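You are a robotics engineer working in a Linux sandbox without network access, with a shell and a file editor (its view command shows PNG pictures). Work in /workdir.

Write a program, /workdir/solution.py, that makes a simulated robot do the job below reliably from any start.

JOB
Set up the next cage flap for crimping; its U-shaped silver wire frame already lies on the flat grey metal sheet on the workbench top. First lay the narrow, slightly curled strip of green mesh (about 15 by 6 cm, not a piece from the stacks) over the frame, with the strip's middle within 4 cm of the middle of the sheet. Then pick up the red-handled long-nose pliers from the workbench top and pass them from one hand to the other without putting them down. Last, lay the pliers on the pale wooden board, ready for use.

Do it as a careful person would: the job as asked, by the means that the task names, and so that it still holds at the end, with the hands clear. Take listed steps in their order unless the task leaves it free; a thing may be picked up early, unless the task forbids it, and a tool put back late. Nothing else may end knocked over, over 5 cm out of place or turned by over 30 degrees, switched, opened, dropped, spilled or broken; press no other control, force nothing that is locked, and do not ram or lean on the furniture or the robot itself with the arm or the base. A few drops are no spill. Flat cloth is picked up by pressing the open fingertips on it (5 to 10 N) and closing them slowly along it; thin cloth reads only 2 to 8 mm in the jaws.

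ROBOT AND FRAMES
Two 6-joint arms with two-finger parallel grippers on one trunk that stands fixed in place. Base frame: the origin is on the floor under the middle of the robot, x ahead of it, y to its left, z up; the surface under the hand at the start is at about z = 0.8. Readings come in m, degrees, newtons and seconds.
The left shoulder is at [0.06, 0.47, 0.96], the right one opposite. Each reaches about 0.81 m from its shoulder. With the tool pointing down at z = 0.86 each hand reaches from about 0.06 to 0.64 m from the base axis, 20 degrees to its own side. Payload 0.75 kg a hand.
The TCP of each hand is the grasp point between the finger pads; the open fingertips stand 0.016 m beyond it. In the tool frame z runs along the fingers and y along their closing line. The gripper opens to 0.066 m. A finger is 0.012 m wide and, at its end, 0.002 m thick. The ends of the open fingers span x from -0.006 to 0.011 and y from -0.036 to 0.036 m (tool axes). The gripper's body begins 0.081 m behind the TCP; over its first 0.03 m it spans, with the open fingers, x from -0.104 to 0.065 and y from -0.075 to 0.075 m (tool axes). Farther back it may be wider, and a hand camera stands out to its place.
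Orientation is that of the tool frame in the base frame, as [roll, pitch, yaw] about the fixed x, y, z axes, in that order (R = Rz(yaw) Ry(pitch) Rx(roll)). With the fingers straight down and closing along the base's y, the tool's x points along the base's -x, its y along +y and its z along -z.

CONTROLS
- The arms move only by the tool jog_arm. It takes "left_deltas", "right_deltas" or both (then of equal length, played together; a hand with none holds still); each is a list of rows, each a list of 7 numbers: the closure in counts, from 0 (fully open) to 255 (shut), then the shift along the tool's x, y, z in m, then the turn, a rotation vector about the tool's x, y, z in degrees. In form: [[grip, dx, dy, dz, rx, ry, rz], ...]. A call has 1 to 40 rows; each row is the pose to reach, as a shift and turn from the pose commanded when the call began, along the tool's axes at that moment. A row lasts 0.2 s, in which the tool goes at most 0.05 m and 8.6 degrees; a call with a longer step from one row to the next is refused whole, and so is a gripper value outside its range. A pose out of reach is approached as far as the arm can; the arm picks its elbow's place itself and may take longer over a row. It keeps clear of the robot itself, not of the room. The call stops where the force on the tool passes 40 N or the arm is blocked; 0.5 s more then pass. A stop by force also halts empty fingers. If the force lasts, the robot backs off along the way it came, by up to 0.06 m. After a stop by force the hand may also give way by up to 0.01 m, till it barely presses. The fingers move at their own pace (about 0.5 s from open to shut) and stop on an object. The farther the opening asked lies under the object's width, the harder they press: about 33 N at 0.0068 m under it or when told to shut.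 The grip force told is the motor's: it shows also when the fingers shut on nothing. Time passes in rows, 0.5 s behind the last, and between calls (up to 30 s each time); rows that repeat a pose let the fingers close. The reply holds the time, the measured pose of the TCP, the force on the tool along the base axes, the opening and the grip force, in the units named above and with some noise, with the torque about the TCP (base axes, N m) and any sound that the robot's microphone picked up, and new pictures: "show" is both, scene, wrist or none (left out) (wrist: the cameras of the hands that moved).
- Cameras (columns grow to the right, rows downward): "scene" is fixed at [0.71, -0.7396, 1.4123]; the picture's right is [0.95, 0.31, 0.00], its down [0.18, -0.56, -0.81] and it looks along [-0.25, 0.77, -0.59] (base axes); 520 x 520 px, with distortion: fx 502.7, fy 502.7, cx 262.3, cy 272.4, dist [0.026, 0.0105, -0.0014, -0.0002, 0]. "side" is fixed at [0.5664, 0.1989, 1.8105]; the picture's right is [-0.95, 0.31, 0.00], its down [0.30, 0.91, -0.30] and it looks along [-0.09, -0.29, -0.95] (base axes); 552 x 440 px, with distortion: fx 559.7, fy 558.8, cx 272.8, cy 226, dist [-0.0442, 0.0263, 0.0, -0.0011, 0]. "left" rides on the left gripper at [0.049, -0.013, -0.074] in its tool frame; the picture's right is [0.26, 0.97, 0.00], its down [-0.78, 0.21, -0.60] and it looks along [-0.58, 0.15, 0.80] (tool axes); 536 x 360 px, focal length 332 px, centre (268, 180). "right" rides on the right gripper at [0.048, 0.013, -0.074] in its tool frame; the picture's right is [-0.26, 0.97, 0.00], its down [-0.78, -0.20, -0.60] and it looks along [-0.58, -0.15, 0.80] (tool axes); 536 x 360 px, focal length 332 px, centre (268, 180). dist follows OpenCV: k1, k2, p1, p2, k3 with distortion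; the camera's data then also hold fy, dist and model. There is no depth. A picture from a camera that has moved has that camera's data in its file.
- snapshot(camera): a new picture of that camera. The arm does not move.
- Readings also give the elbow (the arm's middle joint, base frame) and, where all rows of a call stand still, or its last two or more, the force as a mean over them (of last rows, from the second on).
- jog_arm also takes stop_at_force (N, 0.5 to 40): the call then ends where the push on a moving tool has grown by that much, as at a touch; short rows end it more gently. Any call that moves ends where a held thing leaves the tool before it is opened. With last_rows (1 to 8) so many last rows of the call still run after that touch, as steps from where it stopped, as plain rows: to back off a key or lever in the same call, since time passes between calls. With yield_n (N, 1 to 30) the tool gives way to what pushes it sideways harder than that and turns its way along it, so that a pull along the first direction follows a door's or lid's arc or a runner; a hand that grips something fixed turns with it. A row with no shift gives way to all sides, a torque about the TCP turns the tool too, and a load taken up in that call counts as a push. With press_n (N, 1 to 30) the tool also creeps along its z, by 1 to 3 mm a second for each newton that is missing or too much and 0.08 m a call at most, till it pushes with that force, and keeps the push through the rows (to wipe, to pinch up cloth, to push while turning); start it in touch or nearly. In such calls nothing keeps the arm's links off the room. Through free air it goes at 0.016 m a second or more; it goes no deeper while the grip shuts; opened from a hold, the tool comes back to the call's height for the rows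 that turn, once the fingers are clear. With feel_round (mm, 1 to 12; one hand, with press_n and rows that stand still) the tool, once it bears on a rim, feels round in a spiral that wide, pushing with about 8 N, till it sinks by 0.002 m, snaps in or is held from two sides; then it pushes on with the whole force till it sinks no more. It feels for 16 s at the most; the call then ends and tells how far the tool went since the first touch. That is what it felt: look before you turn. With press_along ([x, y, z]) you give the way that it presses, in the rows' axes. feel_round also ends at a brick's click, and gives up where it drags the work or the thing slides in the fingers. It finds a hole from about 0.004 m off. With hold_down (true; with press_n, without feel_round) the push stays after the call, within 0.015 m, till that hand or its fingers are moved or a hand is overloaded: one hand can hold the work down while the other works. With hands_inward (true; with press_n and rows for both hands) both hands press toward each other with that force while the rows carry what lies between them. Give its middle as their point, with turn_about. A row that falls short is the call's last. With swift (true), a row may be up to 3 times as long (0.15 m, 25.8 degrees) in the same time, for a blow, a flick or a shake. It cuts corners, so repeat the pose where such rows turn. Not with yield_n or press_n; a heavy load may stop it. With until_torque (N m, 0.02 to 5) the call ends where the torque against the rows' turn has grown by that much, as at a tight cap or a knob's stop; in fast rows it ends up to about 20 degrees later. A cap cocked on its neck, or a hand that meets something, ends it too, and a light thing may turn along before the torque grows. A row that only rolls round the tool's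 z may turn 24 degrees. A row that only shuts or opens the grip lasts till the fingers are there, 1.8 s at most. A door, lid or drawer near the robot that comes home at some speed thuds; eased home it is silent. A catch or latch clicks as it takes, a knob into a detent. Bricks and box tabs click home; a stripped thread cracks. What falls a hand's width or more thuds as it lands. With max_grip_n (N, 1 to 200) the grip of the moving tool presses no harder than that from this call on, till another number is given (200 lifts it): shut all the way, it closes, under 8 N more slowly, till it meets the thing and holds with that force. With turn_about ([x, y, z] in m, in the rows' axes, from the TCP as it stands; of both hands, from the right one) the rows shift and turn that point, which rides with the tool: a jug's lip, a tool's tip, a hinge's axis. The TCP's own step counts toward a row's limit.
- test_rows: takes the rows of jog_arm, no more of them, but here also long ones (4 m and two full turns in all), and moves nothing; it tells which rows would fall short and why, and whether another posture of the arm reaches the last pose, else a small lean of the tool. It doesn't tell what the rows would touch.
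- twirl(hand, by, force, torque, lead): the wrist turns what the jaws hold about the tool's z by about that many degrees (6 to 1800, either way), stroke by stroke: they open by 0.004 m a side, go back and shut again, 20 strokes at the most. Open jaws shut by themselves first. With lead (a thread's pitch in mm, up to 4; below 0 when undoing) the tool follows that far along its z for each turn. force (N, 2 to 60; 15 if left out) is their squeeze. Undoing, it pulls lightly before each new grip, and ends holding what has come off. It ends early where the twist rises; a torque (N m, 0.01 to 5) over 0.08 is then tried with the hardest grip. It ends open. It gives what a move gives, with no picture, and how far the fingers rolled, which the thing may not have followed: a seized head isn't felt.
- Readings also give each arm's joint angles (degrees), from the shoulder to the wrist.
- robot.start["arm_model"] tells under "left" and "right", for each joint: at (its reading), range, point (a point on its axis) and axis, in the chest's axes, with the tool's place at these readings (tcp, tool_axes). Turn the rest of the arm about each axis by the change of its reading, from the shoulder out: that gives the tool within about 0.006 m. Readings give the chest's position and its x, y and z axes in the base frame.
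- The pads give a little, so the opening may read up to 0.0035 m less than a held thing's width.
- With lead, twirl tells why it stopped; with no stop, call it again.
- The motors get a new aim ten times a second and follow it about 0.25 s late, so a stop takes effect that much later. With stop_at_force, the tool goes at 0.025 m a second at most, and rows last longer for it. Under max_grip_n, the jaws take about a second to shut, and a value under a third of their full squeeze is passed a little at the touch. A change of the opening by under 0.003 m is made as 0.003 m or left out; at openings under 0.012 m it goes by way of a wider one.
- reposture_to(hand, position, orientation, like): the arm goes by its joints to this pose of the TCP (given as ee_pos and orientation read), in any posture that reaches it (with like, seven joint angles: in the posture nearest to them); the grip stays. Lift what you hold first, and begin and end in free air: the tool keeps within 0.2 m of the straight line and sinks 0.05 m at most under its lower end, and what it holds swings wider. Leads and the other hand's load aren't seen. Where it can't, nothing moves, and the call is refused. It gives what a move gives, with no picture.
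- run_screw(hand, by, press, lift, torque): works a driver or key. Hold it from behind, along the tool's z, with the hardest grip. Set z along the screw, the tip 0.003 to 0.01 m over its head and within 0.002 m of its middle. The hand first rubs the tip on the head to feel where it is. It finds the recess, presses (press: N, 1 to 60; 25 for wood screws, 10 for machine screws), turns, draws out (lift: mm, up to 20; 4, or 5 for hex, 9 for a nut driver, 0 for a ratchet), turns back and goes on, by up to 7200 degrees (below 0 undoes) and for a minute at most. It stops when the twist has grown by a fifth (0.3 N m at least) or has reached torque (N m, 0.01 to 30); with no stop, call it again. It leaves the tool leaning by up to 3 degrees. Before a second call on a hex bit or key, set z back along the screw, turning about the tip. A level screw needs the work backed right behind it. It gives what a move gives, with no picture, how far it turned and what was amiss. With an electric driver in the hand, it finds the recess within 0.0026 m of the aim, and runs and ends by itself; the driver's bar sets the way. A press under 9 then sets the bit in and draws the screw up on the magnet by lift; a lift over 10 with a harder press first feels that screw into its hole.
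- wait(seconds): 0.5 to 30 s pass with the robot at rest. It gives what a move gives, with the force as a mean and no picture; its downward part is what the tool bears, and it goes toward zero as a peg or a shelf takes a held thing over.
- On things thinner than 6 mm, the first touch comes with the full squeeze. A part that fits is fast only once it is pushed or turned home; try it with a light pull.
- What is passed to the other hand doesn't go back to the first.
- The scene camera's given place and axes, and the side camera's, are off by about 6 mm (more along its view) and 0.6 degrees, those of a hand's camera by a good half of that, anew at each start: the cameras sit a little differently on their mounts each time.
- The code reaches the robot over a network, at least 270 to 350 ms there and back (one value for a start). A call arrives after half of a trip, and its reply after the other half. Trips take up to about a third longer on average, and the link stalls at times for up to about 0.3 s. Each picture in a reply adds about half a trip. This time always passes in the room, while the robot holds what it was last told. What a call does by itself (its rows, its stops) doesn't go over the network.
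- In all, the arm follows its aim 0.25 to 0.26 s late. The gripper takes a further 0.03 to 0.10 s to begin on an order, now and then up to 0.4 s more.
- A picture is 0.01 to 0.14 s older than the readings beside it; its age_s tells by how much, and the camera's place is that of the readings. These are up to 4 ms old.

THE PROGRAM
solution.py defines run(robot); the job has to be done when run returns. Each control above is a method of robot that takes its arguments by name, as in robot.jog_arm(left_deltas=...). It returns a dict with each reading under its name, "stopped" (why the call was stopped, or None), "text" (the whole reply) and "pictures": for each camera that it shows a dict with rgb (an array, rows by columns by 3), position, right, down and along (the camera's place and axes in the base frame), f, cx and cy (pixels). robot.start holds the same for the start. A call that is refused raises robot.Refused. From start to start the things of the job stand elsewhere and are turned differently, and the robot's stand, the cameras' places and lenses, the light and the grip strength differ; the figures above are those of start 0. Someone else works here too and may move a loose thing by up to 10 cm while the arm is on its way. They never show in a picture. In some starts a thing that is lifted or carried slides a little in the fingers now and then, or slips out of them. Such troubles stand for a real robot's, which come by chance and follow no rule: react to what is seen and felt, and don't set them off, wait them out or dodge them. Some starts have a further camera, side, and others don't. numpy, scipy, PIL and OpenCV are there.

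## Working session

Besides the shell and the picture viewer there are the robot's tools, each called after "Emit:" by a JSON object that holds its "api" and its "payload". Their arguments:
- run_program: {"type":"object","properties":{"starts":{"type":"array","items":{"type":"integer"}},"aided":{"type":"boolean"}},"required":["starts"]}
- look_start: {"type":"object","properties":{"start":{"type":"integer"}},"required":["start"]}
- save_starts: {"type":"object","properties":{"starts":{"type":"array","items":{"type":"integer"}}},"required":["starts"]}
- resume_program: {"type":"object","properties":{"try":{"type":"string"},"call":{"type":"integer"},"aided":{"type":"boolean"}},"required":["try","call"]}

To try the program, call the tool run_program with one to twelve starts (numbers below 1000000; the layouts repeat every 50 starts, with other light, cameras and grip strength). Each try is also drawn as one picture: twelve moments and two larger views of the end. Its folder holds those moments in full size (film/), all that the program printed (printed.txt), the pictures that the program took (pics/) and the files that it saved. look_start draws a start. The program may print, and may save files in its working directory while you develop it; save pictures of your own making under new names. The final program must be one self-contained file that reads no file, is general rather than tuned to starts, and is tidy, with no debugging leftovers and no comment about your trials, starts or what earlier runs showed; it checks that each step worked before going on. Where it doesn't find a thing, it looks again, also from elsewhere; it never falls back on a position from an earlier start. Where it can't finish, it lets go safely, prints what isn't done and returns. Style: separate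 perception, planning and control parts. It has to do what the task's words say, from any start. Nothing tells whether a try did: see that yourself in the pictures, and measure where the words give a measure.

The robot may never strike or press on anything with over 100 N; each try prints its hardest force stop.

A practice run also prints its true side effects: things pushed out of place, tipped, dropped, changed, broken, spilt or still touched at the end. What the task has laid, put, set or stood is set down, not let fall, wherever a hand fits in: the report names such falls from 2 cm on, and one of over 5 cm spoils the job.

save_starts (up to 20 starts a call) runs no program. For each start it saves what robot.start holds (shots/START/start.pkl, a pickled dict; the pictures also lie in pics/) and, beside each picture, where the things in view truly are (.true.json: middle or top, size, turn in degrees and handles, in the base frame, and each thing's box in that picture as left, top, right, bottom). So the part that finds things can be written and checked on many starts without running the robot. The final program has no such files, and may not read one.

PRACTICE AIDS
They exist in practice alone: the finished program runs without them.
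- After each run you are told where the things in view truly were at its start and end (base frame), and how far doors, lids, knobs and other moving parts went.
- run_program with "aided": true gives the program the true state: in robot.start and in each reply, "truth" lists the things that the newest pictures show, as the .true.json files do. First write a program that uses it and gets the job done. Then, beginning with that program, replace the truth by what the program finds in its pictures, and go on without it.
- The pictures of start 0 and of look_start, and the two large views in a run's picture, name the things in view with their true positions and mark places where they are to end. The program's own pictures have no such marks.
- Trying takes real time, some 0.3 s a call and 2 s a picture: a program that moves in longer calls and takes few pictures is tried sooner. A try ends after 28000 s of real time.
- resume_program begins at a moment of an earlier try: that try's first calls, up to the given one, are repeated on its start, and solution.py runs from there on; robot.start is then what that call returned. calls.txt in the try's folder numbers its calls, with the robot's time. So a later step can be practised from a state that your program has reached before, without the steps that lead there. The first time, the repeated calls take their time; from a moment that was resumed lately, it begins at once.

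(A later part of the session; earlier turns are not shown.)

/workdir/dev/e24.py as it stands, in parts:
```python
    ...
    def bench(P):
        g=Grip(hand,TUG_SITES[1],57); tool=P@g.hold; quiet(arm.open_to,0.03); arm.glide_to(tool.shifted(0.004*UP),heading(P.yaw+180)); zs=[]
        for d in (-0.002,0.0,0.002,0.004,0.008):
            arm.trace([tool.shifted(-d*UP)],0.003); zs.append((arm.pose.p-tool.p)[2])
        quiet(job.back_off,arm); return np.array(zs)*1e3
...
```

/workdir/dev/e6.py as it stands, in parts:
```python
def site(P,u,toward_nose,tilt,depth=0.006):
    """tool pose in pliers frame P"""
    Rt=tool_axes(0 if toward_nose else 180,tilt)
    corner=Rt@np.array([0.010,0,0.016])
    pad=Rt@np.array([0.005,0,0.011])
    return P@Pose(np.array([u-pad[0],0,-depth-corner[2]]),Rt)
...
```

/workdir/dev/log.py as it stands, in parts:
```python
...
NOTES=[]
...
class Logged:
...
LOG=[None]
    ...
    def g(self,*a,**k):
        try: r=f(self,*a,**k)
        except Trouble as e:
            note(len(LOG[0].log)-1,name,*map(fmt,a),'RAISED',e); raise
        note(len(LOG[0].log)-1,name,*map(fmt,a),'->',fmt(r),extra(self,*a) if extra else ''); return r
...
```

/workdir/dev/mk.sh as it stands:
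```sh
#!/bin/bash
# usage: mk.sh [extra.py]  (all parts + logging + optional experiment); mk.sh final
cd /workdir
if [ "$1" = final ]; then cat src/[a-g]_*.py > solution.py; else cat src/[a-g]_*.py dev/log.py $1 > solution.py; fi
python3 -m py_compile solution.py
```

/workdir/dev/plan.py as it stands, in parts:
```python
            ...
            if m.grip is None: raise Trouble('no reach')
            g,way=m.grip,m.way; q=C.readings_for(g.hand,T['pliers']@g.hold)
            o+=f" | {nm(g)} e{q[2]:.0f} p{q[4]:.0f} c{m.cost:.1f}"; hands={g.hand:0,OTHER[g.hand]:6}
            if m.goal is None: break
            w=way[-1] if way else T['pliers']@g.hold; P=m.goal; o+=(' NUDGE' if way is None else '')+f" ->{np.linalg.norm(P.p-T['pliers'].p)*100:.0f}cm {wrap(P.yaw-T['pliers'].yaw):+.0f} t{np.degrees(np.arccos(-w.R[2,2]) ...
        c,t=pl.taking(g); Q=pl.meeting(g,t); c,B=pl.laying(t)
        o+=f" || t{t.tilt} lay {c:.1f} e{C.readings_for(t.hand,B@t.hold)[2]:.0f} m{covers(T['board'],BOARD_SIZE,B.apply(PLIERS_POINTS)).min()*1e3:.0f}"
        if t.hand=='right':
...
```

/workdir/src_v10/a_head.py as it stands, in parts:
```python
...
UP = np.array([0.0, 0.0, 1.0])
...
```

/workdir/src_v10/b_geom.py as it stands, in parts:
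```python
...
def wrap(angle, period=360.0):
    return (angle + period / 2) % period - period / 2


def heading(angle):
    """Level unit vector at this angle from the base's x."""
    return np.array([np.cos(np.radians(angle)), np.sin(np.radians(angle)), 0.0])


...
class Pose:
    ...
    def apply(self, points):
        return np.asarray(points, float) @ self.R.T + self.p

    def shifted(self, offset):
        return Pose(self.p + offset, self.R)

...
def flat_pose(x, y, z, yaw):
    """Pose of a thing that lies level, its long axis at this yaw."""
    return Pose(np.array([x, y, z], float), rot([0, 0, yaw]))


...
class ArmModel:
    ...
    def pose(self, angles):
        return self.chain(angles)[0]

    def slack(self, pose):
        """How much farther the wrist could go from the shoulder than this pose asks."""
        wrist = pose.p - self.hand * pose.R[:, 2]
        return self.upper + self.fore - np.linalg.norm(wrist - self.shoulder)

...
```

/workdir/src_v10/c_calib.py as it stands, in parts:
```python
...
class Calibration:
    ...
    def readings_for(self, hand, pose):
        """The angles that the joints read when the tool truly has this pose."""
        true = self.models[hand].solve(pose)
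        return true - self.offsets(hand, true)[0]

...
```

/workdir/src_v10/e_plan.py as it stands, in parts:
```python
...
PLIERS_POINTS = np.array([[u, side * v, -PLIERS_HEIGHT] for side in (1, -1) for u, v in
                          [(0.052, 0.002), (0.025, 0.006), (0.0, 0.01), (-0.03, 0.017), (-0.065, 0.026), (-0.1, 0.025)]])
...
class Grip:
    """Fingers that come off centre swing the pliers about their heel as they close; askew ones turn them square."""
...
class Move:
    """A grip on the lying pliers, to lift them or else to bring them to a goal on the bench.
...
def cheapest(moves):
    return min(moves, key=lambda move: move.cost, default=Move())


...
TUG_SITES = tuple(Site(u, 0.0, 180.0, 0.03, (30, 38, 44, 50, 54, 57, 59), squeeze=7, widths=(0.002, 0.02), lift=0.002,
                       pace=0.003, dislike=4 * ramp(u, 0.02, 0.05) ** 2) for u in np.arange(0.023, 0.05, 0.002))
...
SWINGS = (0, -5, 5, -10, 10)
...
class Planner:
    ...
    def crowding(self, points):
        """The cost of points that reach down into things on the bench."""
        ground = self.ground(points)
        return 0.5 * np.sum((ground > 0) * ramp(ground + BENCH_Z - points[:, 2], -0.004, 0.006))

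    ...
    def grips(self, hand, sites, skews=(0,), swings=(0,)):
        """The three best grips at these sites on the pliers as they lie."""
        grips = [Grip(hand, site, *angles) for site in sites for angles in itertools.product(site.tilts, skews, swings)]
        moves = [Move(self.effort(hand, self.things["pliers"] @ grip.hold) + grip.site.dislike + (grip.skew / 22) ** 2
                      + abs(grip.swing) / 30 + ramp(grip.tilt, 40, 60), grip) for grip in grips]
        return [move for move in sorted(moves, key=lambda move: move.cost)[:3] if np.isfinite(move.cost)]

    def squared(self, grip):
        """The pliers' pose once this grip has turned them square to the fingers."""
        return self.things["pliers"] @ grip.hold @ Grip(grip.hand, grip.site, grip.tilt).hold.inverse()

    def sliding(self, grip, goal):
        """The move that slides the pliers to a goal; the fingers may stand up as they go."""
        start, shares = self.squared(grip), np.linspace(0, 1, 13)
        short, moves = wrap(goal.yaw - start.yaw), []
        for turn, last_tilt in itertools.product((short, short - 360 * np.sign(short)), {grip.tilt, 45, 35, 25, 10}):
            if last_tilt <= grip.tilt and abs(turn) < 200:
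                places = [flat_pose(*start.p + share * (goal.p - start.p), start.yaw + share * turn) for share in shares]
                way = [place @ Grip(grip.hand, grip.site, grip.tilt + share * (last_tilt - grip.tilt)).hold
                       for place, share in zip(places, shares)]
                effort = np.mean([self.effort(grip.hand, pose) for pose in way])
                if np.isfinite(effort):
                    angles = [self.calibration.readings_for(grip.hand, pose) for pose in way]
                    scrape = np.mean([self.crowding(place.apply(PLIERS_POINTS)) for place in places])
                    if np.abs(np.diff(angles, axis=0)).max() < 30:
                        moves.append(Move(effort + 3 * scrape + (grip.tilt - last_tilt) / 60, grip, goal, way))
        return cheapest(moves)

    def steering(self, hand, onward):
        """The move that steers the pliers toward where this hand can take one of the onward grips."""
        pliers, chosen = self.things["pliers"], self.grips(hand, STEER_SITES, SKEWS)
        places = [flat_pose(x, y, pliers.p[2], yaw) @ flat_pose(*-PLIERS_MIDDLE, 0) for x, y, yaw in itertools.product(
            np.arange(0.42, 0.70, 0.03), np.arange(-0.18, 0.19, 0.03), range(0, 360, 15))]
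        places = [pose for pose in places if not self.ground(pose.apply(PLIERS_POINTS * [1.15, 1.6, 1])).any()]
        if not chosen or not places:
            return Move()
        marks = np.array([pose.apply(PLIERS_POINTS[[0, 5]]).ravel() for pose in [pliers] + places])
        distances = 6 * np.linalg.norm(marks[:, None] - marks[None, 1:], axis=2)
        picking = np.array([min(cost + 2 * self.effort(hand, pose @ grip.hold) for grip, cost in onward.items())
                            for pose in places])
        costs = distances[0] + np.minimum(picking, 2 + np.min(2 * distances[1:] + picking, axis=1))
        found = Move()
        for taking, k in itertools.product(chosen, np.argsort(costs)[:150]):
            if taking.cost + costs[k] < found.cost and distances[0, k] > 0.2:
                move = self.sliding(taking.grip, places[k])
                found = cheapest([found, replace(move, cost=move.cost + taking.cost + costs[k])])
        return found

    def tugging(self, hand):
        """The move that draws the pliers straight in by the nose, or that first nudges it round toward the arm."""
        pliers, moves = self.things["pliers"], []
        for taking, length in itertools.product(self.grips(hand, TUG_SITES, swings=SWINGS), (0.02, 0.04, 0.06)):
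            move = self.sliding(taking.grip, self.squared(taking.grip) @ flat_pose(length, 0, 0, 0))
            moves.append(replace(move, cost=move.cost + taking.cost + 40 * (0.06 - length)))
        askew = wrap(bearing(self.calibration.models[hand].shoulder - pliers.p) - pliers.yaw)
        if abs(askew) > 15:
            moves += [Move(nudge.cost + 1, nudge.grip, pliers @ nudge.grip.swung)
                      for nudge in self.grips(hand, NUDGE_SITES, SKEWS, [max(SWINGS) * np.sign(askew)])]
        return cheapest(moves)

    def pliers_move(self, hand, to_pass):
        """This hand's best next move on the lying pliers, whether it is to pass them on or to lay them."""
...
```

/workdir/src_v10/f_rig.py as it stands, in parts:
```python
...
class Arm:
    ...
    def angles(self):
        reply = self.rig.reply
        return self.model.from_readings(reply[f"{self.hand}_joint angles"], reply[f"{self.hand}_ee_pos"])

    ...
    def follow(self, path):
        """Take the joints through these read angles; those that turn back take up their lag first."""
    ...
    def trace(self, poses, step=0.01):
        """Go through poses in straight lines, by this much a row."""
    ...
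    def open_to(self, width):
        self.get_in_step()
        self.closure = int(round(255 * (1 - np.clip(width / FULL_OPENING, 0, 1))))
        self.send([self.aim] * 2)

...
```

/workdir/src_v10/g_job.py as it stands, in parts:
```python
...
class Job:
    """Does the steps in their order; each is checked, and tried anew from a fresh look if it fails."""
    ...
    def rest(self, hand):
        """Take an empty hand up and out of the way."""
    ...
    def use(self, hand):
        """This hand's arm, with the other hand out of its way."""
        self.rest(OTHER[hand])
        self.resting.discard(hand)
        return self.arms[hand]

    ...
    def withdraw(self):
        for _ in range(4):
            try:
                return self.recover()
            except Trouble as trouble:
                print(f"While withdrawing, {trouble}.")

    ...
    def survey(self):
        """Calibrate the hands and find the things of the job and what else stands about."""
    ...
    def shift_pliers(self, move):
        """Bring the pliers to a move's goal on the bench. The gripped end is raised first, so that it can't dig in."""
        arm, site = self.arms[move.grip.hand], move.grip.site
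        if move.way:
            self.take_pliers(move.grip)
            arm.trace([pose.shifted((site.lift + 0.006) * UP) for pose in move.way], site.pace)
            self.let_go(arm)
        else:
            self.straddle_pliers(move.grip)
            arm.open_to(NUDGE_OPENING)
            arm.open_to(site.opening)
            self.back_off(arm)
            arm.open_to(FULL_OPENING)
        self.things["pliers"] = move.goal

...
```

```bash
cd /workdir; cat > dev/e40.py <<'E'
def quiet(f,*a,**k):
    try: f(*a,**k); return '.'
    except Trouble as e: return 'L' if 'left the tool' in str(e) else 'S'+str(e).split('row ')[1][:2].strip() if 'row ' in str(e) else '?'
def run(robot):
    robot=LOG[0]=Logged(robot)
    try: exp(robot)
    except Exception: print(traceback.format_exc()[-400:])
    finally: open('notes.txt','w').write('\n'.join(NOTES)+'\n')
def exp(robot):
    job=Job(robot); job.survey(); hand='right'
    arm=job.use(hand); sh=arm.model.shoulder; out=open('table.txt','w'); b=33; site=TUG_SITES[5]
    arm.open_to(0.0)
    def F(): return f"{np.linalg.norm(job.rig.reply[hand+'_ft_force']):.0f}"
    def place(r,tilt,up=0): return flat_pose(*(sh+r*heading(b))[:2],0.832+up,b+180)@Grip(hand,site,tilt).hold
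    def lifted(dz):
        a=arm.angles.copy(); a[1]-=np.degrees(dz/0.76); arm.follow([arm.angles+(a-arm.angles)*k/3 for k in (1,2,3)])
    for tilt,e in ((57,27),(44,31)):
        for r in np.arange(0.83,0.7,-0.0005):
            if arm.model.slack(place(r,tilt))>0 and arm.calibration.readings_for(hand,place(r,tilt))[2]>e: break
        S=np.linspace(0,1,13)
        def way(t1,L=0.06,sine=False):
            tl=np.degrees(np.arcsin(np.sin(np.radians(tilt))*(1-S)+np.sin(np.radians(t1))*S)) if sine else tilt+S*(t1-tilt)
            return [place(r-L*s,t,0.008) for s,t in zip(S,tl)]
        def A(): arm.trace(way(tilt-12),0.003)
        def A8(): arm.trace(way(tilt-12),0.008)
        def A0(): arm.trace(way(tilt),0.003)
        def B(): lifted(0.008); o.append('f'+F()); arm.trace(way(tilt-12)[1:],0.003)
        def B0(): lifted(0.008); arm.trace(way(tilt)[1:],0.003)
        def C(): lifted(0.008); arm.trace(way(tilt-22,0.06,True)[1:],0.003)
        def D(): lifted(0.008); arm.trace(way(tilt-20,0.04,True)[1:],0.003); o.append(f'e{arm.angles[2]:.0f}')
        def S1(): arm.trace(way(tilt-12)[:1],0.003); o.append('f'+F()); arm.trace(way(tilt-12)[1:2],0.003); o.append('f'+F()); arm.trace(way(tilt-12)[2:3],0.003)
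        for f in (A,A8,A0,B,B0,C,D,S1):
            o=[f't{tilt} {f.__name__:3}']
            for k in range(5):
                o.append('|'); quiet(arm.glide_to,place(r,tilt,0.002),heading(b)); o.append(F()); quiet(arm.squeeze,7)
                o.append(quiet(f)+F()); o.append(quiet(job.back_off,arm))
            print(*o,file=out,flush=True)
    job.withdraw(); job.rest(hand)
E
dev/mk.sh dev/e40.py
```

```text
(no output)
```

Emit:
{"api": "run_program", "payload": {"starts": [617,517]}}

```text
start 617: the program ran to its end; ended at 1860 s after 811 calls; force stops 4, the hardest at 40 N; side effects: none; picture: runs/075_start617/film.png
truly, at the start (base frame, m): curled fifteen by six centimetre mesh panel middle [0.356, -0.019, 0.807], turned 34.0 degrees; zinc sheet middle [0.46, -0.23, 0.801], turned -90.0 degrees; long-nose pliers middle [0.738, 0.008, 0.807], turned -153.0 degrees; cage base board middle [0.43, 0.15, 0.807], turned 0.0 degrees; wire frame middle [0.501, -0.209, 0.803], turned -90.0 degrees; bottle cap middle [0.639, -0.431, 0.995], turned -70.0 degrees
truly, at the end (base frame, m): curled fifteen by six centimetre mesh panel middle [0.356, -0.019, 0.807], turned 34.0 degrees; zinc sheet middle [0.46, -0.23, 0.801], turned -90.0 degrees; long-nose pliers middle [0.738, 0.008, 0.807], turned -153.0 degrees; cage base board middle [0.43, 0.15, 0.807], turned 0.0 degrees; wire frame middle [0.501, -0.209, 0.803], turned -90.0 degrees; bottle cap middle [0.639, -0.431, 0.995], turned -70.0 degrees
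truly, parts that move: long-nose pliers handle turns from 0 (shut) to 30 (open) degrees: 0 at the start, 0 to 0 on the way, 0 at the end

start 517: the program ran to its end; ended at 1839 s after 815 calls; force stops 16, the hardest at 40 N; side effects: none; picture: runs/075_start517/film.png
truly, at the start (base frame, m): curled fifteen by six centimetre mesh panel middle [0.356, -0.019, 0.807], turned 34.0 degrees; zinc sheet middle [0.46, -0.23, 0.801], turned -90.0 degrees; long-nose pliers middle [0.738, 0.008, 0.807], turned -153.0 degrees; cage base board middle [0.43, 0.15, 0.807], turned 0.0 degrees; wire frame middle [0.501, -0.209, 0.803], turned -90.0 degrees; bottle cap middle [0.639, -0.431, 0.995], turned -70.0 degrees; water bottle middle [0.639, -0.431, 0.899], turned -70.0 degrees
truly, at the end (base frame, m): curled fifteen by six centimetre mesh panel middle [0.356, -0.019, 0.807], turned 34.0 degrees; zinc sheet middle [0.46, -0.23, 0.801], turned -90.0 degrees; long-nose pliers middle [0.738, 0.008, 0.807], turned -153.0 degrees; cage base board middle [0.43, 0.15, 0.807], turned 0.0 degrees; wire frame middle [0.501, -0.209, 0.803], turned -90.0 degrees; bottle cap middle [0.639, -0.431, 0.995], turned -70.0 degrees
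truly, parts that move: long-nose pliers handle turns from 0 (shut) to 30 (open) degrees: 0 at the start, 0 to 0 on the way, 0 at the end
```

```bash
cd /workdir; cat runs/075*/table.txt
```

```text
t57 A   | 35 .30 . | 35 S427 . | 32 S54 . | 35 .30 . | 35 .30 .
t57 A8  | 35 .29 . | 35 .30 . | 35 .30 . | 35 .29 . | 35 .20 .
t57 A0  | 35 .26 . | 34 S38 . | 35 .27 . | 34 .27 . | 35 .27 .
t57 B   | 34 S47 . | 35 f9 .29 . | 35 f31 .31 . | 35 S412 . | 25 f32 .25 .
t57 B0  | 35 S416 S4 | 35 .26 . | 33 S411 S4 | 34 S425 . | 35 S412 .
t57 C   | 34 .9 . | 35 .9 . | 33 S411 . | 35 .11 . | 35 S411 .
t57 D   | 34 e11 .32 . | 35 S418 . | 35 e12 .29 . | 35 e12 .30 . | 35 e12 .13 .
t57 S1  | 35 f9 f38 .37 . | 34 f8 S530 . | 35 f8 S527 . | 35 f8 f39 .36 . | 34 f35 f32 .37 .
t44 A   | 33 .23 . | 33 .21 . | 33 .30 . | 33 .31 . | 33 .31 .
t44 A8  | 33 .30 . | 33 .30 . | 33 .30 . | 33 .24 . | 33 .27 .
t44 A0  | 33 .26 . | 33 .26 . | 33 .26 . | 33 .26 . | 33 .26 .
t44 B   | 32 f39 .29 . | 33 f15 .29 . | 33 f10 .27 . | 33 f20 .28 . | 33 f8 .30 .
t44 B0  | 34 .25 . | 34 .26 . | 32 .27 . | 35 .25 . | 33 .26 .
t44 C   | 33 .35 . | 33 .33 . | 32 .35 . | 33 .17 . | 33 .3 .
t44 D   | 32 e4 .11 . | 33 e1 .2 . | 33 e3 .7 . | 33 e2 .3 . | 33 e5 .7 .
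t44 S1  | 33 f9 f38 .30 . | 32 f39 f32 .37 . | 33 f39 f19 .38 . | 33 f25 f36 .35 . | 32 f10 f37 .30 .
t57 A   | 34 .30 . | 35 .29 . | 35 .30 . | 35 .19 . | 35 .29 .
t57 A8  | 35 .27 . | 35 .31 . | 34 .29 . | 35 .30 . | 35 .24 .
t57 A0  | 34 .26 . | 35 .27 . | 34 .27 . | 34 .27 . | 35 .26 .
t57 B   | 35 f30 .30 . | 35 f10 .31 . | 35 S420 . | 34 f27 .30 . | 35 f30 .24 .
t57 B0  | 35 .27 . | 34 .27 . | 35 .27 . | 35 .27 . | 35 .27 .
t57 C   | 35 S418 . | 35 .9 . | 34 .10 . | 35 .9 . | 34 .9 .
t57 D   | 34 e11 .9 . | 35 e9 .28 . | 35 e11 .25 . | 34 e11 .6 . | 34 e10 .35 .
t57 S1  | 35 f12 f40 .38 . | 34 f37 f37 .35 . | 35 f24 f39 .37 . | 35 f25 S326 . | 34 f13 f35 .39 .
t44 A   | 34 .30 . | 33 .30 . | 34 .31 . | 33 .30 . | 33 .30 .
t44 A8  | 33 .30 . | 33 .31 . | 34 .30 . | 33 .29 . | 33 .30 .
t44 A0  | 33 .26 . | 33 .26 . | 33 .26 . | 33 .27 . | 34 .26 .
t44 B   | 34 f15 .26 . | 33 f8 .29 . | 32 f15 .30 . | 33 f38 .29 . | 33 f40 .30 .
t44 B0  | 33 .26 . | 33 .26 . | 32 .27 . | 34 .27 . | 33 .27 .
t44 C   | 33 .34 . | 32 .35 . | 33 .34 S3 | 34 .11 . | 32 .35 .
t44 D   | 34 e3 .13 . | 32 e6 .11 . | 34 e2 .4 . | 33 e5 .16 . | 33 e8 .5 .
t44 S1  | 33 f13 f38 .30 . | 33 f9 f38 .34 . | 33 f9 f38 .36 . | 33 f8 f35 .18 . | 32 f14 f35 .37 .
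```

```bash
cd /workdir; python3 - <<'E'
s=open('src/e_plan.py').read()
a=s.index('    def sliding(self, grip, goal):'); b=s.index('    def steering(self, hand, onward):')
s=s[:a]+'''    def sliding_through(self, grip, places, tilts):
        """The move that slides the pliers through these poses, with the fingers at these tilts."""
        way = [place @ Grip(grip.hand, grip.site, tilt).hold for place, tilt in zip(places, tilts)]
        effort = np.mean([self.effort(grip.hand, pose) for pose in way])
        if not np.isfinite(effort):
            return Move()
        if np.abs(np.diff([self.calibration.readings_for(grip.hand, pose) for pose in way], axis=0)).max() > 30:
            return Move()
        scrape = np.mean([self.crowding(place.apply(PLIERS_POINTS)) for place in places])
        return Move(effort + 3 * scrape + (tilts[0] - tilts[-1]) / 60, grip, places[-1], way)

    def sliding(self, grip, goal):
        """The move that slides the pliers to a goal; the fingers may stand up as they go."""
        start, shares = self.squared(grip), np.linspace(0, 1, 13)
        short, moves = wrap(goal.yaw - start.yaw), []
        for turn, last_tilt in itertools.product((short, short - 360 * np.sign(short)), {grip.tilt, 45, 35, 25, 10}):
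            if last_tilt <= grip.tilt and abs(turn) < 200:
                places = [flat_pose(*start.p + share * (goal.p - start.p), start.yaw + share * turn) for share in shares]
                moves.append(self.sliding_through(grip, places, grip.tilt + shares * (last_tilt - grip.tilt)))
        return cheapest(moves)

'''+s[b:]
a=s.index('    def tugging(self, hand):'); b=s.index('        askew = wrap(')
s=s[:a]+'''    def tugging(self, hand):
        """The move that draws the pliers straight in by the nose, or that first nudges it round toward the arm.

        The fingers draw by standing up, since the friction of a stretched elbow that closes reads as a collision.
        """
        pliers, moves = self.things["pliers"], []
        for taking, rise in itertools.product(self.grips(hand, TUG_SITES, swings=SWINGS), (12, 18, 24)):
            tilts = taking.grip.tilt - np.linspace(2, rise, 12)
            leads = 0.85 * self.calibration.models[hand].hand * np.sin(np.radians(tilts))
            places = [self.squared(taking.grip) @ flat_pose(leads[0] - lead, 0, 0, 0) for lead in leads]
            move = self.sliding_through(taking.grip, places, tilts)
            moves.append(replace(move, cost=move.cost + taking.cost + (18 - rise) / 6))
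'''+s[b:]
open('src/e_plan.py','w').write(s)
E
cat >> dev/plan.py <<'E'
E
python3 - <<'E'
s=open('/workdir/dev/plan.py').read()
s=s.replace("""T['pliers']=P
        c,t""","""T['pliers']=P
            if way and g.site in TUG_SITES: o+=' E'+str([round(float(C.readings_for(g.hand,w.shifted(0.008*UP))[2]),1) for w in way])
        c,t""")
open('/workdir/dev/plan.py','w').write(s)
E
dev/mk.sh; python3 dev/plan.py "[11,17,22,29,36,8,9]"
```

```text
11 sr | l 27 t57 k0 s10 e31 p15 c13.7 ->5cm +10 t33 E[28.4, 27.8, 27.0, 26.2, 25.3, 24.3, 23.2, 21.9, 20.5, 19.0, 17.2, 15.2] | l 11 t44 k0 s0 e31 p31 c4.7 ->8cm +11 t35 | l NECK t44 k0.0 s0 e43 p32 c1.4 || t44 lay 1.3 e36 m26 RIGHT .....XX. board [0.35, 0.24] 82 4s
17 sr | l END t38 k0.0 s0 e0 p112 cinf || t51 lay 2.0 e38 m15 RIGHT .XX.XXX. board [0.43, 0.15] 0 2s
22 sr | l END t38 k0.0 s0 e0 p104 cinf || t51 lay 2.5 e33 m15 RIGHT .XX.XXX. board [0.35, 0.2] -68 2s
29 sr | r 19 t57 k20 s0 e27 p17 c8.8 ->12cm -5 t57 | r NECK t44 k0.0 s0 e42 p29 c1.1 || t44 lay 0.9 e88 m44 2s
36 sr | r 28 t57 k-10 s-10 e28 p24 c13.5 NUDGE ->1cm -10 t57 | r 19 t57 k-20 s0 e28 p17 c9.0 ->13cm -14 t35 | r NECK t44 k0.0 s0 e43 p32 c1.1 || t44 lay 0.9 e99 m44 4s
 8 sr | l 11 t54 k-20 s0 e30 p26 c7.5 ->12cm -18 t45 | l NECK t44 k0.0 s0 e46 p40 c2.3 || t44 lay 2.2 e36 m10 RIGHT .....XX. board [0.38, 0.2] 0 4s
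 9 sr | l 11 t57 k0 s0 e27 p17 c6.7 ->12cm +14 t35 | l NECK t44 k0.0 s0 e44 p34 c1.0 || t44 lay 0.9 e45 m44 RIGHT ........ board [0.35, 0.16] 96 4s
```

```bash
cd /workdir; python3 - <<'E'
s=open('src/e_plan.py').read()
s=s.replace('''        """The move that slides the pliers through these poses, with the fingers at these tilts."""
        way = [place @ Grip(grip.hand, grip.site, tilt).hold for place, tilt in zip(places, tilts)]
''','''        """The move that slides the pliers through these poses; the gripped end is raised, so that it can't dig in."""
        way = [(place @ Grip(grip.hand, grip.site, tilt).hold).shifted((grip.site.lift + 0.006) * UP)
               for place, tilt in zip(places, tilts)]
''')
s=s.replace("np.linspace(2, rise, 12)","np.linspace(1.2, rise, 12)").replace("leads = 0.85 *","leads = 0.94 *")
open('src/e_plan.py','w').write(s)
s=open('src/g_job.py').read()
s=s.replace('''        """Bring the pliers to a move's goal on the bench. The gripped end is raised first, so that it can't dig in."""''','''        """Slide or nudge the pliers to a move's goal on the bench."""''')
s=s.replace("arm.trace([pose.shifted((site.lift + 0.006) * UP) for pose in move.way], site.pace)","arm.trace(move.way, site.pace)")
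open('src/g_job.py','w').write(s)
s=open('/workdir/dev/plan.py').read()
s=s.replace("""' E'+str([round(float(C.readings_for(g.hand,w.shifted(0.008*UP))[2]),1) for w in way])""","""'\\n'+str(np.array([C.readings_for(g.hand,w) for w in [(P0@g.hold).shifted(0.002*UP)]+way])[:,[1,2,4]].T)+'\\n'""").replace("g,way=m.grip,m.way;","g,way=m.grip,m.way; P0=T['pliers'];")
open('/workdir/dev/plan.py','w').write(s)
E
dev/mk.sh; python3 dev/plan.py "[11,17,22,29,36,8,9]"
```

```text
11 sr | l 27 t57 k0 s10 e31 p15 c12.6 ->6cm +10 t33
[[-12.2 -12.5 -12.9 -13.3 -13.7 -13.9 -14.2 -14.4 -14.5 -14.6 -14.6 -14.6 -14.5]
 [ 31.1  29.6  29.3  28.9  28.5  28.   27.4  26.7  26.   25.3  24.4  23.5  22.6]
 [ 15.1  17.8  20.6  23.3  26.1  28.9  31.8  34.6  37.5  40.4  43.3  46.2  49.1]]
 | l 11 t44 k0 s0 e35 p29 c4.3 ->8cm +11 t35 | l NECK t44 k0.0 s0 e43 p32 c1.4 || t44 lay 1.3 e36 m26 RIGHT .....XX. board [0.35, 0.24] 82 4s
17 sr | r 41 t59 k0 s5 e29 p13 c14.8 ->5cm +5 t35
[[-10.7 -10.9 -11.4 -11.9 -12.2 -12.6 -12.8 -13.  -13.2 -13.3 -13.3 -13.3 -13.2]
 [ 29.1  27.7  27.5  27.1  26.7  26.2  25.6  25.   24.3  23.5  22.6  21.7  20.7]
 [ 12.9  15.7  18.5  21.3  24.1  27.   29.9  32.8  35.7  38.6  41.6  44.6  47.5]]
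 | r 11 t50 k0 s0 e31 p23 c5.0 ->9cm -17 t45 | r NECK t44 k0.0 s0 e42 p26 c1.1 || t44 lay 0.9 e99 m44 3s
22 sr | r 33 t57 k0 s-5 e28 p15 c13.6 ->5cm -5 t33
[[-11.  -11.1 -11.5 -11.9 -12.2 -12.5 -12.7 -12.8 -12.9 -12.9 -12.9 -12.8 -12.6]
 [ 28.5  26.8  26.5  26.1  25.6  25.   24.3  23.6  22.8  21.9  21.   19.9  18.8]
 [ 15.6  18.5  21.4  24.2  27.1  30.   32.9  35.9  38.8  41.8  44.8  47.8  50.8]]
 | r 11 t44 k0 s0 e29 p32 c4.9 ->8cm -21 t44 | r NECK t44 k0.0 s0 e42 p26 c1.4 || t44 lay 1.3 e130 m26 3s
29 sr | r 19 t57 k20 s0 e27 p17 c8.8 ->12cm -5 t57 | r NECK t44 k0.0 s0 e42 p29 c1.1 || t44 lay 0.9 e88 m44 2s
36 sr | r 28 t57 k-10 s-10 e28 p24 c13.5 NUDGE ->1cm -10 t57 | r 19 t57 k-20 s0 e28 p17 c9.0 ->13cm -14 t35 | r NECK t44 k0.0 s0 e43 p32 c1.1 || t44 lay 0.9 e99 m44 3s
 8 sr | l 11 t54 k-20 s0 e30 p26 c7.4 ->12cm -18 t54 | l NECK t44 k0.0 s0 e46 p40 c2.3 || t44 lay 2.2 e36 m10 RIGHT .....XX. board [0.38, 0.2] 0 3s
 9 sr | l 11 t57 k0 s0 e27 p17 c6.7 ->12cm +14 t35 | l NECK t44 k0.0 s0 e44 p34 c1.0 || t44 lay 0.9 e45 m44 RIGHT ........ board [0.35, 0.16] 96 4s
```

```bash
cd /workdir; sed -i 's/np.linspace(1.2, rise, 12)/np.linspace(1.0, rise, 12)/; s/leads = 0.94 \*/leads = 0.96 */; s/swings=SWINGS), (12, 18, 24))/swings=SWINGS), (12, 18, 24))/' src/e_plan.py; dev/mk.sh; python3 dev/plan.py "[11,17,22]"
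```

```text
11 sr | l 27 t57 k0 s10 e31 p15 c12.5 ->6cm +10 t33
[[-12.2 -12.5 -13.  -13.5 -13.9 -14.2 -14.5 -14.7 -14.9 -15.1 -15.2 -15.2 -15.2]
 [ 31.1  29.9  29.7  29.4  29.   28.5  28.1  27.5  26.9  26.2  25.5  24.8  24. ]
 [ 15.1  17.5  20.2  22.9  25.7  28.5  31.3  34.1  37.   39.8  42.7  45.6  48.4]]
 | l 11 t44 k0 s0 e36 p28 c4.2 ->8cm +11 t35 | l NECK t44 k0.0 s0 e43 p32 c1.4 || t44 lay 1.3 e36 m26 RIGHT .....XX. board [0.35, 0.24] 82 4s
17 sr | r 41 t59 k0 s5 e29 p13 c14.6 ->5cm +5 t35
[[-10.7 -11.  -11.5 -12.  -12.4 -12.8 -13.1 -13.4 -13.6 -13.8 -13.9 -13.9 -13.9]
 [ 29.1  28.   27.8  27.5  27.2  26.8  26.3  25.8  25.2  24.5  23.8  23.   22.2]
 [ 12.9  15.3  18.   20.8  23.7  26.5  29.4  32.3  35.2  38.1  41.   43.9  46.8]]
 | r 11 t50 k0 s0 e32 p23 c4.9 ->9cm -17 t45 | r NECK t44 k0.0 s0 e42 p26 c1.1 || t44 lay 0.9 e99 m44 3s
22 sr | r 33 t57 k0 s-5 e28 p15 c13.4 ->6cm -5 t33
[[-11.  -11.2 -11.7 -12.1 -12.5 -12.8 -13.  -13.2 -13.4 -13.5 -13.5 -13.5 -13.4]
 [ 28.5  27.2  26.9  26.6  26.1  25.7  25.1  24.5  23.8  23.1  22.3  21.4  20.5]
 [ 15.6  18.1  20.9  23.8  26.6  29.5  32.4  35.3  38.2  41.2  44.1  47.   50. ]]
 | r 11 t44 k0 s0 e30 p31 c4.7 ->8cm -21 t44 | r NECK t44 k0.0 s0 e42 p26 c1.4 || t44 lay 1.3 e130 m26 3s
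```

```bash
cd /workdir; sed -i 's/swings=SWINGS), (12, 18, 24))/swings=SWINGS), (10, 16, 22))/; s/(18 - rise) \/ 6/(16 - rise) \/ 6/' src/e_plan.py; dev/mk.sh; grep -n "rise" src/e_plan.py
```

```text
283:        for taking, rise in itertools.product(self.grips(hand, TUG_SITES, swings=SWINGS), (10, 16, 22)):
284:            tilts = taking.grip.tilt - np.linspace(1.0, rise, 12)
288:            moves.append(replace(move, cost=move.cost + taking.cost + (16 - rise) / 6))
```

Emit:
{"api": "run_program", "payload": {"starts": [517,567,617,667,522,572,561]}}

```text
start 517: the program ran to its end; ended at 328 s after 141 calls; force stops 1, the hardest at 40 N; side effects: none; picture: runs/076_start517/film.png
truly, at the start (base frame, m): curled fifteen by six centimetre mesh panel middle [0.356, -0.019, 0.807], turned 34.0 degrees; zinc sheet middle [0.46, -0.23, 0.801], turned -90.0 degrees; long-nose pliers middle [0.738, 0.008, 0.807], turned -153.0 degrees; cage base board middle [0.43, 0.15, 0.807], turned 0.0 degrees; wire frame middle [0.501, -0.209, 0.803], turned -90.0 degrees; bottle cap middle [0.639, -0.431, 0.995], turned -70.0 degrees; water bottle middle [0.639, -0.431, 0.899], turned -70.0 degrees
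truly, at the end (base frame, m): curled fifteen by six centimetre mesh panel middle [0.452, -0.218, 0.81], turned 0.0 degrees; zinc sheet middle [0.46, -0.23, 0.801], turned -90.0 degrees; long-nose pliers middle [0.432, 0.145, 0.822], turned -1.0 degrees; cage base board middle [0.43, 0.15, 0.807], turned 0.0 degrees; wire frame middle [0.501, -0.209, 0.803], turned -90.0 degrees; long-nose pliers handle middle [0.412, 0.169, 0.822], turned to 0.5 degrees (shut 0.0, open 30.0); bottle cap middle [0.639, -0.431, 0.995], turned -70.0 degrees
truly, parts that move: long-nose pliers handle turns from 0 (shut) to 30 (open) degrees: 0 at the start, 0 to 0.6 on the way, 0.5 at the end; row of wire tips turns from 0 (shut) to 120 (open) degrees: -0 at the start, -0 to -0 on the way, -0 at the end; row of wire tips turns from 0 (shut) to 120 (open) degrees: -0 at the start, -0 to -0 on the way, -0 at the end; row of wire tips turns from 0 (shut) to 120 (open) degrees: -0 at the start, -0 to -0 on the way, -0 at the end; row of wire tips turns from 0 (shut) to 120 (open) degrees: -0 at the start, -0 to -0 on the way, -0 at the end; row of wire tips turns from 0 (shut) to 120 (open) degrees: -0 at the start, -0 to -0 on the way, -0 at the end; row of wire tips turns from 0 (shut) to 120 (open) degrees: -0 at the start, -0 to -0 on the way, -0 at the end; row of wire tips turns from 0 (shut) to 120 (open) degrees: -0 at the start, -0 to -0 on the way, -0 at the end
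Trying again: the right hand was stopped: stopped in row 37 (right hand): the held thing left the tool; the commanded pose is now the measured one.
While withdrawing, the right hand was stopped: stopped in row 4 (right hand): the force on the tool passed its limit at 40 N (the readings are from after the stop); the commanded pose is now the measured one.
Done: the strip lies over the frame, and the pliers changed hands and lie on the board.

start 567: the program ran to its end; ended at 361 s after 152 calls; force stops 0; side effects: none; picture: runs/076_start567/film.png
truly, at the start (base frame, m): curled fifteen by six centimetre mesh panel middle [0.356, -0.019, 0.807], turned 34.0 degrees; zinc sheet middle [0.46, -0.23, 0.801], turned -90.0 degrees; long-nose pliers middle [0.738, 0.008, 0.807], turned -153.0 degrees; cage base board middle [0.43, 0.15, 0.807], turned 0.0 degrees; wire frame middle [0.501, -0.209, 0.803], turned -90.0 degrees; bottle cap middle [0.639, -0.431, 0.995], turned -70.0 degrees; water bottle middle [0.639, -0.431, 0.899], turned -70.0 degrees
truly, at the end (base frame, m): curled fifteen by six centimetre mesh panel middle [0.447, -0.22, 0.81], turned 0.0 degrees; zinc sheet middle [0.46, -0.23, 0.801], turned -90.0 degrees; long-nose pliers middle [0.435, 0.143, 0.822], turned -1.0 degrees; cage base board middle [0.43, 0.148, 0.807], turned 0.0 degrees; wire frame middle [0.501, -0.209, 0.803], turned -90.0 degrees; long-nose pliers handle middle [0.414, 0.167, 0.822], turned to 0.1 degrees (shut 0.0, open 30.0); bottle cap middle [0.639, -0.431, 0.995], turned -70.0 degrees
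truly, parts that move: long-nose pliers handle turns from 0 (shut) to 30 (open) degrees: 0 at the start, 0 to 0.2 on the way, 0.1 at the end; row of wire tips turns from 0 (shut) to 120 (open) degrees: -0 at the start, -0 to -0 on the way, -0 at the end; row of wire tips turns from 0 (shut) to 120 (open) degrees: -0 at the start, -0 to -0 on the way, -0 at the end; row of wire tips turns from 0 (shut) to 120 (open) degrees: -0 at the start, -0 to -0 on the way, -0 at the end; row of wire tips turns from 0 (shut) to 120 (open) degrees: 0 at the start, 0 to 0 on the way, 0 at the end; row of wire tips turns from 0 (shut) to 120 (open) degrees: -0 at the start, -0 to -0 on the way, -0 at the end; row of wire tips turns from 0 (shut) to 120 (open) degrees: -0 at the start, -0 to -0 on the way, -0 at the end; row of wire tips turns from 0 (shut) to 120 (open) degrees: -0 at the start, -0 to -0 on the way, -0 at the end
Trying again: the right hand was stopped: stopped in row 28 (right hand): the held thing left the tool; the commanded pose is now the measured one.
Trying again: the right hand was stopped: stopped in row 33 (right hand): the held thing left the tool; the commanded pose is now the measured one.
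Done: the strip lies over the frame, and the pliers changed hands and lie on the board.

start 617: the program ran to its end; ended at 313 s after 134 calls; force stops 0; side effects: none; picture: runs/076_start617/film.png
truly, at the start (base frame, m): curled fifteen by six centimetre mesh panel middle [0.356, -0.019, 0.807], turned 34.0 degrees; zinc sheet middle [0.46, -0.23, 0.801], turned -90.0 degrees; long-nose pliers middle [0.738, 0.008, 0.807], turned -153.0 degrees; cage base board middle [0.43, 0.15, 0.807], turned 0.0 degrees; wire frame middle [0.501, -0.209, 0.803], turned -90.0 degrees; bottle cap middle [0.639, -0.431, 0.995], turned -70.0 degrees
truly, at the end (base frame, m): curled fifteen by six centimetre mesh panel middle [0.453, -0.217, 0.81], turned -1.0 degrees; zinc sheet middle [0.46, -0.23, 0.801], turned -90.0 degrees; long-nose pliers middle [0.437, 0.141, 0.822], turned 0.0 degrees; cage base board middle [0.43, 0.15, 0.807], turned 0.0 degrees; wire frame middle [0.501, -0.209, 0.803], turned -90.0 degrees; long-nose pliers handle middle [0.416, 0.165, 0.822], turned to 0.5 degrees (shut 0.0, open 30.0); bottle cap middle [0.639, -0.431, 0.995], turned -70.0 degrees
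truly, parts that move: long-nose pliers handle turns from 0 (shut) to 30 (open) degrees: 0 at the start, 0 to 0.6 on the way, 0.5 at the end; row of wire tips turns from 0 (shut) to 120 (open) degrees: -0 at the start, -0 to -0 on the way, -0 at the end; row of wire tips turns from 0 (shut) to 120 (open) degrees: -0 at the start, -0 to -0 on the way, -0 at the end; row of wire tips turns from 0 (shut) to 120 (open) degrees: -0 at the start, -0 to -0 on the way, -0 at the end; row of wire tips turns from 0 (shut) to 120 (open) degrees: -0 at the start, -0 to -0 on the way, -0 at the end; row of wire tips turns from 0 (shut) to 120 (open) degrees: -0 at the start, -0 to -0 on the way, -0 at the end; row of wire tips turns from 0 (shut) to 120 (open) degrees: -0 at the start, -0 to -0 on the way, -0 at the end; row of wire tips turns from 0 (shut) to 120 (open) degrees: -0 at the start, -0 to -0 on the way, -0 at the end
Trying again: the right hand was stopped: stopped in row 28 (right hand): the held thing left the tool; the commanded pose is now the measured one.
Done: the strip lies over the frame, and the pliers changed hands and lie on the board.

start 667: the program ran to its end; ended at 321 s after 142 calls; force stops 2, the hardest at 40 N; side effects: none; picture: runs/076_start667/film.png
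truly, at the start (base frame, m): curled fifteen by six centimetre mesh panel middle [0.356, -0.019, 0.807], turned 34.0 degrees; zinc sheet middle [0.46, -0.23, 0.801], turned -90.0 degrees; long-nose pliers middle [0.738, 0.008, 0.807], turned -153.0 degrees; cage base board middle [0.43, 0.15, 0.807], turned 0.0 degrees; wire frame middle [0.501, -0.209, 0.803], turned -90.0 degrees; bottle cap middle [0.639, -0.431, 0.995], turned -70.0 degrees; water bottle middle [0.639, -0.431, 0.899], turned -70.0 degrees
truly, at the end (base frame, m): curled fifteen by six centimetre mesh panel middle [0.455, -0.218, 0.81], turned 0.0 degrees; zinc sheet middle [0.46, -0.23, 0.801], turned -90.0 degrees; long-nose pliers middle [0.435, 0.143, 0.822], turned -1.0 degrees; cage base board middle [0.43, 0.15, 0.807], turned 0.0 degrees; wire frame middle [0.501, -0.209, 0.803], turned -90.0 degrees; long-nose pliers handle middle [0.414, 0.166, 0.822], turned to 0.0 degrees (shut 0.0, open 30.0); bottle cap middle [0.639, -0.431, 0.995], turned -70.0 degrees
truly, parts that move: row of wire tips turns from 0 (shut) to 120 (open) degrees: -0 at the start, -0 to -0 on the way, -0 at the end; row of wire tips turns from 0 (shut) to 120 (open) degrees: -0 at the start, -0 to -0 on the way, -0 at the end; long-nose pliers handle turns from 0 (shut) to 30 (open) degrees: 0 at the start, 0 to 0.4 on the way, 0 at the end; row of wire tips turns from 0 (shut) to 120 (open) degrees: -0 at the start, -0 to -0 on the way, -0 at the end; row of wire tips turns from 0 (shut) to 120 (open) degrees: -0 at the start, -0 to -0 on the way, -0 at the end; row of wire tips turns from 0 (shut) to 120 (open) degrees: -0 at the start, -0 to -0 on the way, -0 at the end; row of wire tips turns from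 0 (shut) to 120 (open) degrees: -0 at the start, -0 to -0 on the way, -0 at the end; row of wire tips turns from 0 (shut) to 120 (open) degrees: -0 at the start, -0 to -0 on the way, -0 at the end
Trying again: the right hand was stopped: stopped in row 37 (right hand): the held thing left the tool; the commanded pose is now the measured one.
While withdrawing, the right hand was stopped: stopped in row 4 (right hand): the force on the tool passed its limit at 40 N (the readings are from after the stop); the commanded pose is now the measured one.
While withdrawing, the right hand was stopped: stopped in row 5 (right hand): the force on the tool passed its limit at 40 N (the readings are from after the stop); the commanded pose is now the measured one.
Done: the strip lies over the frame, and the pliers changed hands and lie on the board.

start 522: the program ran to its end; ended at 326 s after 146 calls; force stops 2, the hardest at 40 N; side effects: none; picture: runs/076_start522/film.png
truly, at the start (base frame, m): curled fifteen by six centimetre mesh panel middle [0.427, -0.029, 0.807], turned 107.0 degrees; zinc sheet middle [0.46, -0.23, 0.801], turned -90.0 degrees; long-nose pliers middle [0.729, -0.002, 0.807], turned -139.0 degrees; cage base board middle [0.353, 0.202, 0.807], turned -68.0 degrees; wire frame middle [0.501, -0.209, 0.803], turned -90.0 degrees; bottle cap middle [0.639, -0.431, 0.995], turned -70.0 degrees; water bottle middle [0.639, -0.431, 0.899], turned -70.0 degrees
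truly, at the end (base frame, m): curled fifteen by six centimetre mesh panel middle [0.45, -0.22, 0.81], turned -180.0 degrees; zinc sheet middle [0.46, -0.23, 0.801], turned -90.0 degrees; long-nose pliers middle [0.347, 0.201, 0.822], turned -82.0 degrees; cage base board middle [0.354, 0.202, 0.807], turned -68.0 degrees; long-nose pliers handle middle [0.367, 0.224, 0.822], turned to 0.3 degrees (shut 0.0, open 30.0); wire frame middle [0.501, -0.209, 0.803], turned -90.0 degrees; bottle cap middle [0.639, -0.431, 0.995], turned -70.0 degrees
truly, parts that move: long-nose pliers handle turns from 0 (shut) to 30 (open) degrees: 0 at the start, 0 to 0.7 on the way, 0.3 at the end; row of wire tips turns from 0 (shut) to 120 (open) degrees: -0 at the start, -0 to -0 on the way, -0 at the end
Trying again: the right hand was stopped: stopped in row 31 (right hand): the held thing left the tool; the commanded pose is now the measured one.
While withdrawing, the right hand was stopped: stopped in row 5 (right hand): the force on the tool passed its limit at 40 N (the readings are from after the stop); the commanded pose is now the measured one.
While withdrawing, the right hand was stopped: stopped in row 4 (right hand): the force on the tool passed its limit at 40 N (the readings are from after the stop); the commanded pose is now the measured one.
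Done: the strip lies over the frame, and the pliers changed hands and lie on the board.

start 572: the program ran to its end; ended at 332 s after 151 calls; force stops 3, the hardest at 40 N; side effects: none; picture: runs/076_start572/film.png
truly, at the start (base frame, m): curled fifteen by six centimetre mesh panel middle [0.427, -0.029, 0.807], turned 106.0 degrees; zinc sheet middle [0.46, -0.23, 0.801], turned -90.0 degrees; long-nose pliers middle [0.729, -0.002, 0.807], turned -139.0 degrees; cage base board middle [0.353, 0.202, 0.807], turned -68.0 degrees; wire frame middle [0.501, -0.209, 0.803], turned -90.0 degrees; bottle cap middle [0.639, -0.431, 0.995], turned -70.0 degrees; water bottle middle [0.639, -0.431, 0.899], turned -70.0 degrees
truly, at the end (base frame, m): curled fifteen by six centimetre mesh panel middle [0.447, -0.217, 0.81], turned 180.0 degrees; zinc sheet middle [0.46, -0.23, 0.801], turned -90.0 degrees; long-nose pliers middle [0.348, 0.199, 0.822], turned -81.0 degrees; cage base board middle [0.353, 0.202, 0.807], turned -68.0 degrees; long-nose pliers handle middle [0.368, 0.223, 0.822], turned to 0.0 degrees (shut 0.0, open 30.0); wire frame middle [0.501, -0.209, 0.803], turned -90.0 degrees; bottle cap middle [0.639, -0.431, 0.995], turned -70.0 degrees
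truly, parts that move: long-nose pliers handle turns from 0 (shut) to 30 (open) degrees: 0 at the start, 0 to 0.1 on the way, 0 at the end; row of wire tips turns from 0 (shut) to 120 (open) degrees: -0 at the start, -0 to -0 on the way, -0 at the end
Trying again: the right hand was stopped: stopped in row 38 (right hand): the held thing left the tool; the commanded pose is now the measured one.
While withdrawing, the right hand was stopped: stopped in row 4 (right hand): the force on the tool passed its limit at 40 N (the readings are from after the stop); the commanded pose is now the measured one.
While withdrawing, the right hand was stopped: stopped in row 4 (right hand): the force on the tool passed its limit at 40 N (the readings are from after the stop); the commanded pose is now the measured one.
While withdrawing, the right hand was stopped: stopped in row 4 (right hand): the force on the tool passed its limit at 40 N (the readings are from after the stop); the commanded pose is now the measured one.
Done: the strip lies over the frame, and the pliers changed hands and lie on the board.

start 561: the program ran to its end; ended at 327 s after 142 calls; force stops 0; side effects: none; picture: runs/076_start561/film.png
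truly, at the start (base frame, m): curled fifteen by six centimetre mesh panel middle [0.392, 0.009, 0.807], turned 122.0 degrees; zinc sheet middle [0.41, -0.18, 0.801], turned -90.0 degrees; long-nose pliers middle [0.721, 0.0, 0.807], turned 129.0 degrees; cage base board middle [0.352, 0.238, 0.807], turned 82.0 degrees; wire frame middle [0.451, -0.159, 0.803], turned -90.0 degrees; bottle cap middle [0.589, -0.381, 0.995], turned -70.0 degrees; water bottle middle [0.589, -0.381, 0.899], turned -70.0 degrees; long-nose pliers handle middle [0.717, -0.031, 0.807], turned to 0.0 degrees (shut 0.0, open 30.0)
truly, at the end (base frame, m): curled fifteen by six centimetre mesh panel middle [0.406, -0.168, 0.81], turned 180.0 degrees; zinc sheet middle [0.41, -0.18, 0.801], turned -90.0 degrees; long-nose pliers middle [0.361, 0.234, 0.822], turned 68.0 degrees; cage base board middle [0.353, 0.238, 0.807], turned 82.0 degrees; long-nose pliers handle middle [0.331, 0.224, 0.822], turned to 0.1 degrees (shut 0.0, open 30.0); bottle cap middle [0.589, -0.381, 0.995], turned -70.0 degrees; wire frame middle [0.453, -0.157, 0.803], turned -90.0 degrees; water bottle middle [0.589, -0.381, 0.899], turned -70.0 degrees
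truly, parts that move: long-nose pliers handle turns from 0 (shut) to 30 (open) degrees: 0 at the start, 0 to 0.3 on the way, 0.1 at the end; row of wire ends turns from 0 (shut) to 100 (open) degrees: -0 at the start, -0 to -0 on the way, -0 at the end; row of wire tips turns from 0 (shut) to 120 (open) degrees: -0 at the start, -0 to -0 on the way, -0 at the end; row of wire tips turns from 0 (shut) to 120 (open) degrees: -0 at the start, -0 to -0 on the way, -0 at the end; row of wire tips turns from 0 (shut) to 120 (open) degrees: -0 at the start, -0 to -0 on the way, -0 at the end; row of wire tips turns from 0 (shut) to 120 (open) degrees: -0 at the start, -0 to -0 on the way, -0 at the end; row of wire tips turns from 0 (shut) to 120 (open) degrees: -0 at the start, -0 to -0 on the way, -0 at the end; row of wire ends turns from 0 (shut) to 100 (open) degrees: -0 at the start, -0 to -0 on the way, -0 at the end
Trying again: the left hand was stopped: stopped in row 35 (left hand): the held thing left the tool; the commanded pose is now the measured one.
Done: the strip lies over the frame, and the pliers changed hands and lie on the board.
```

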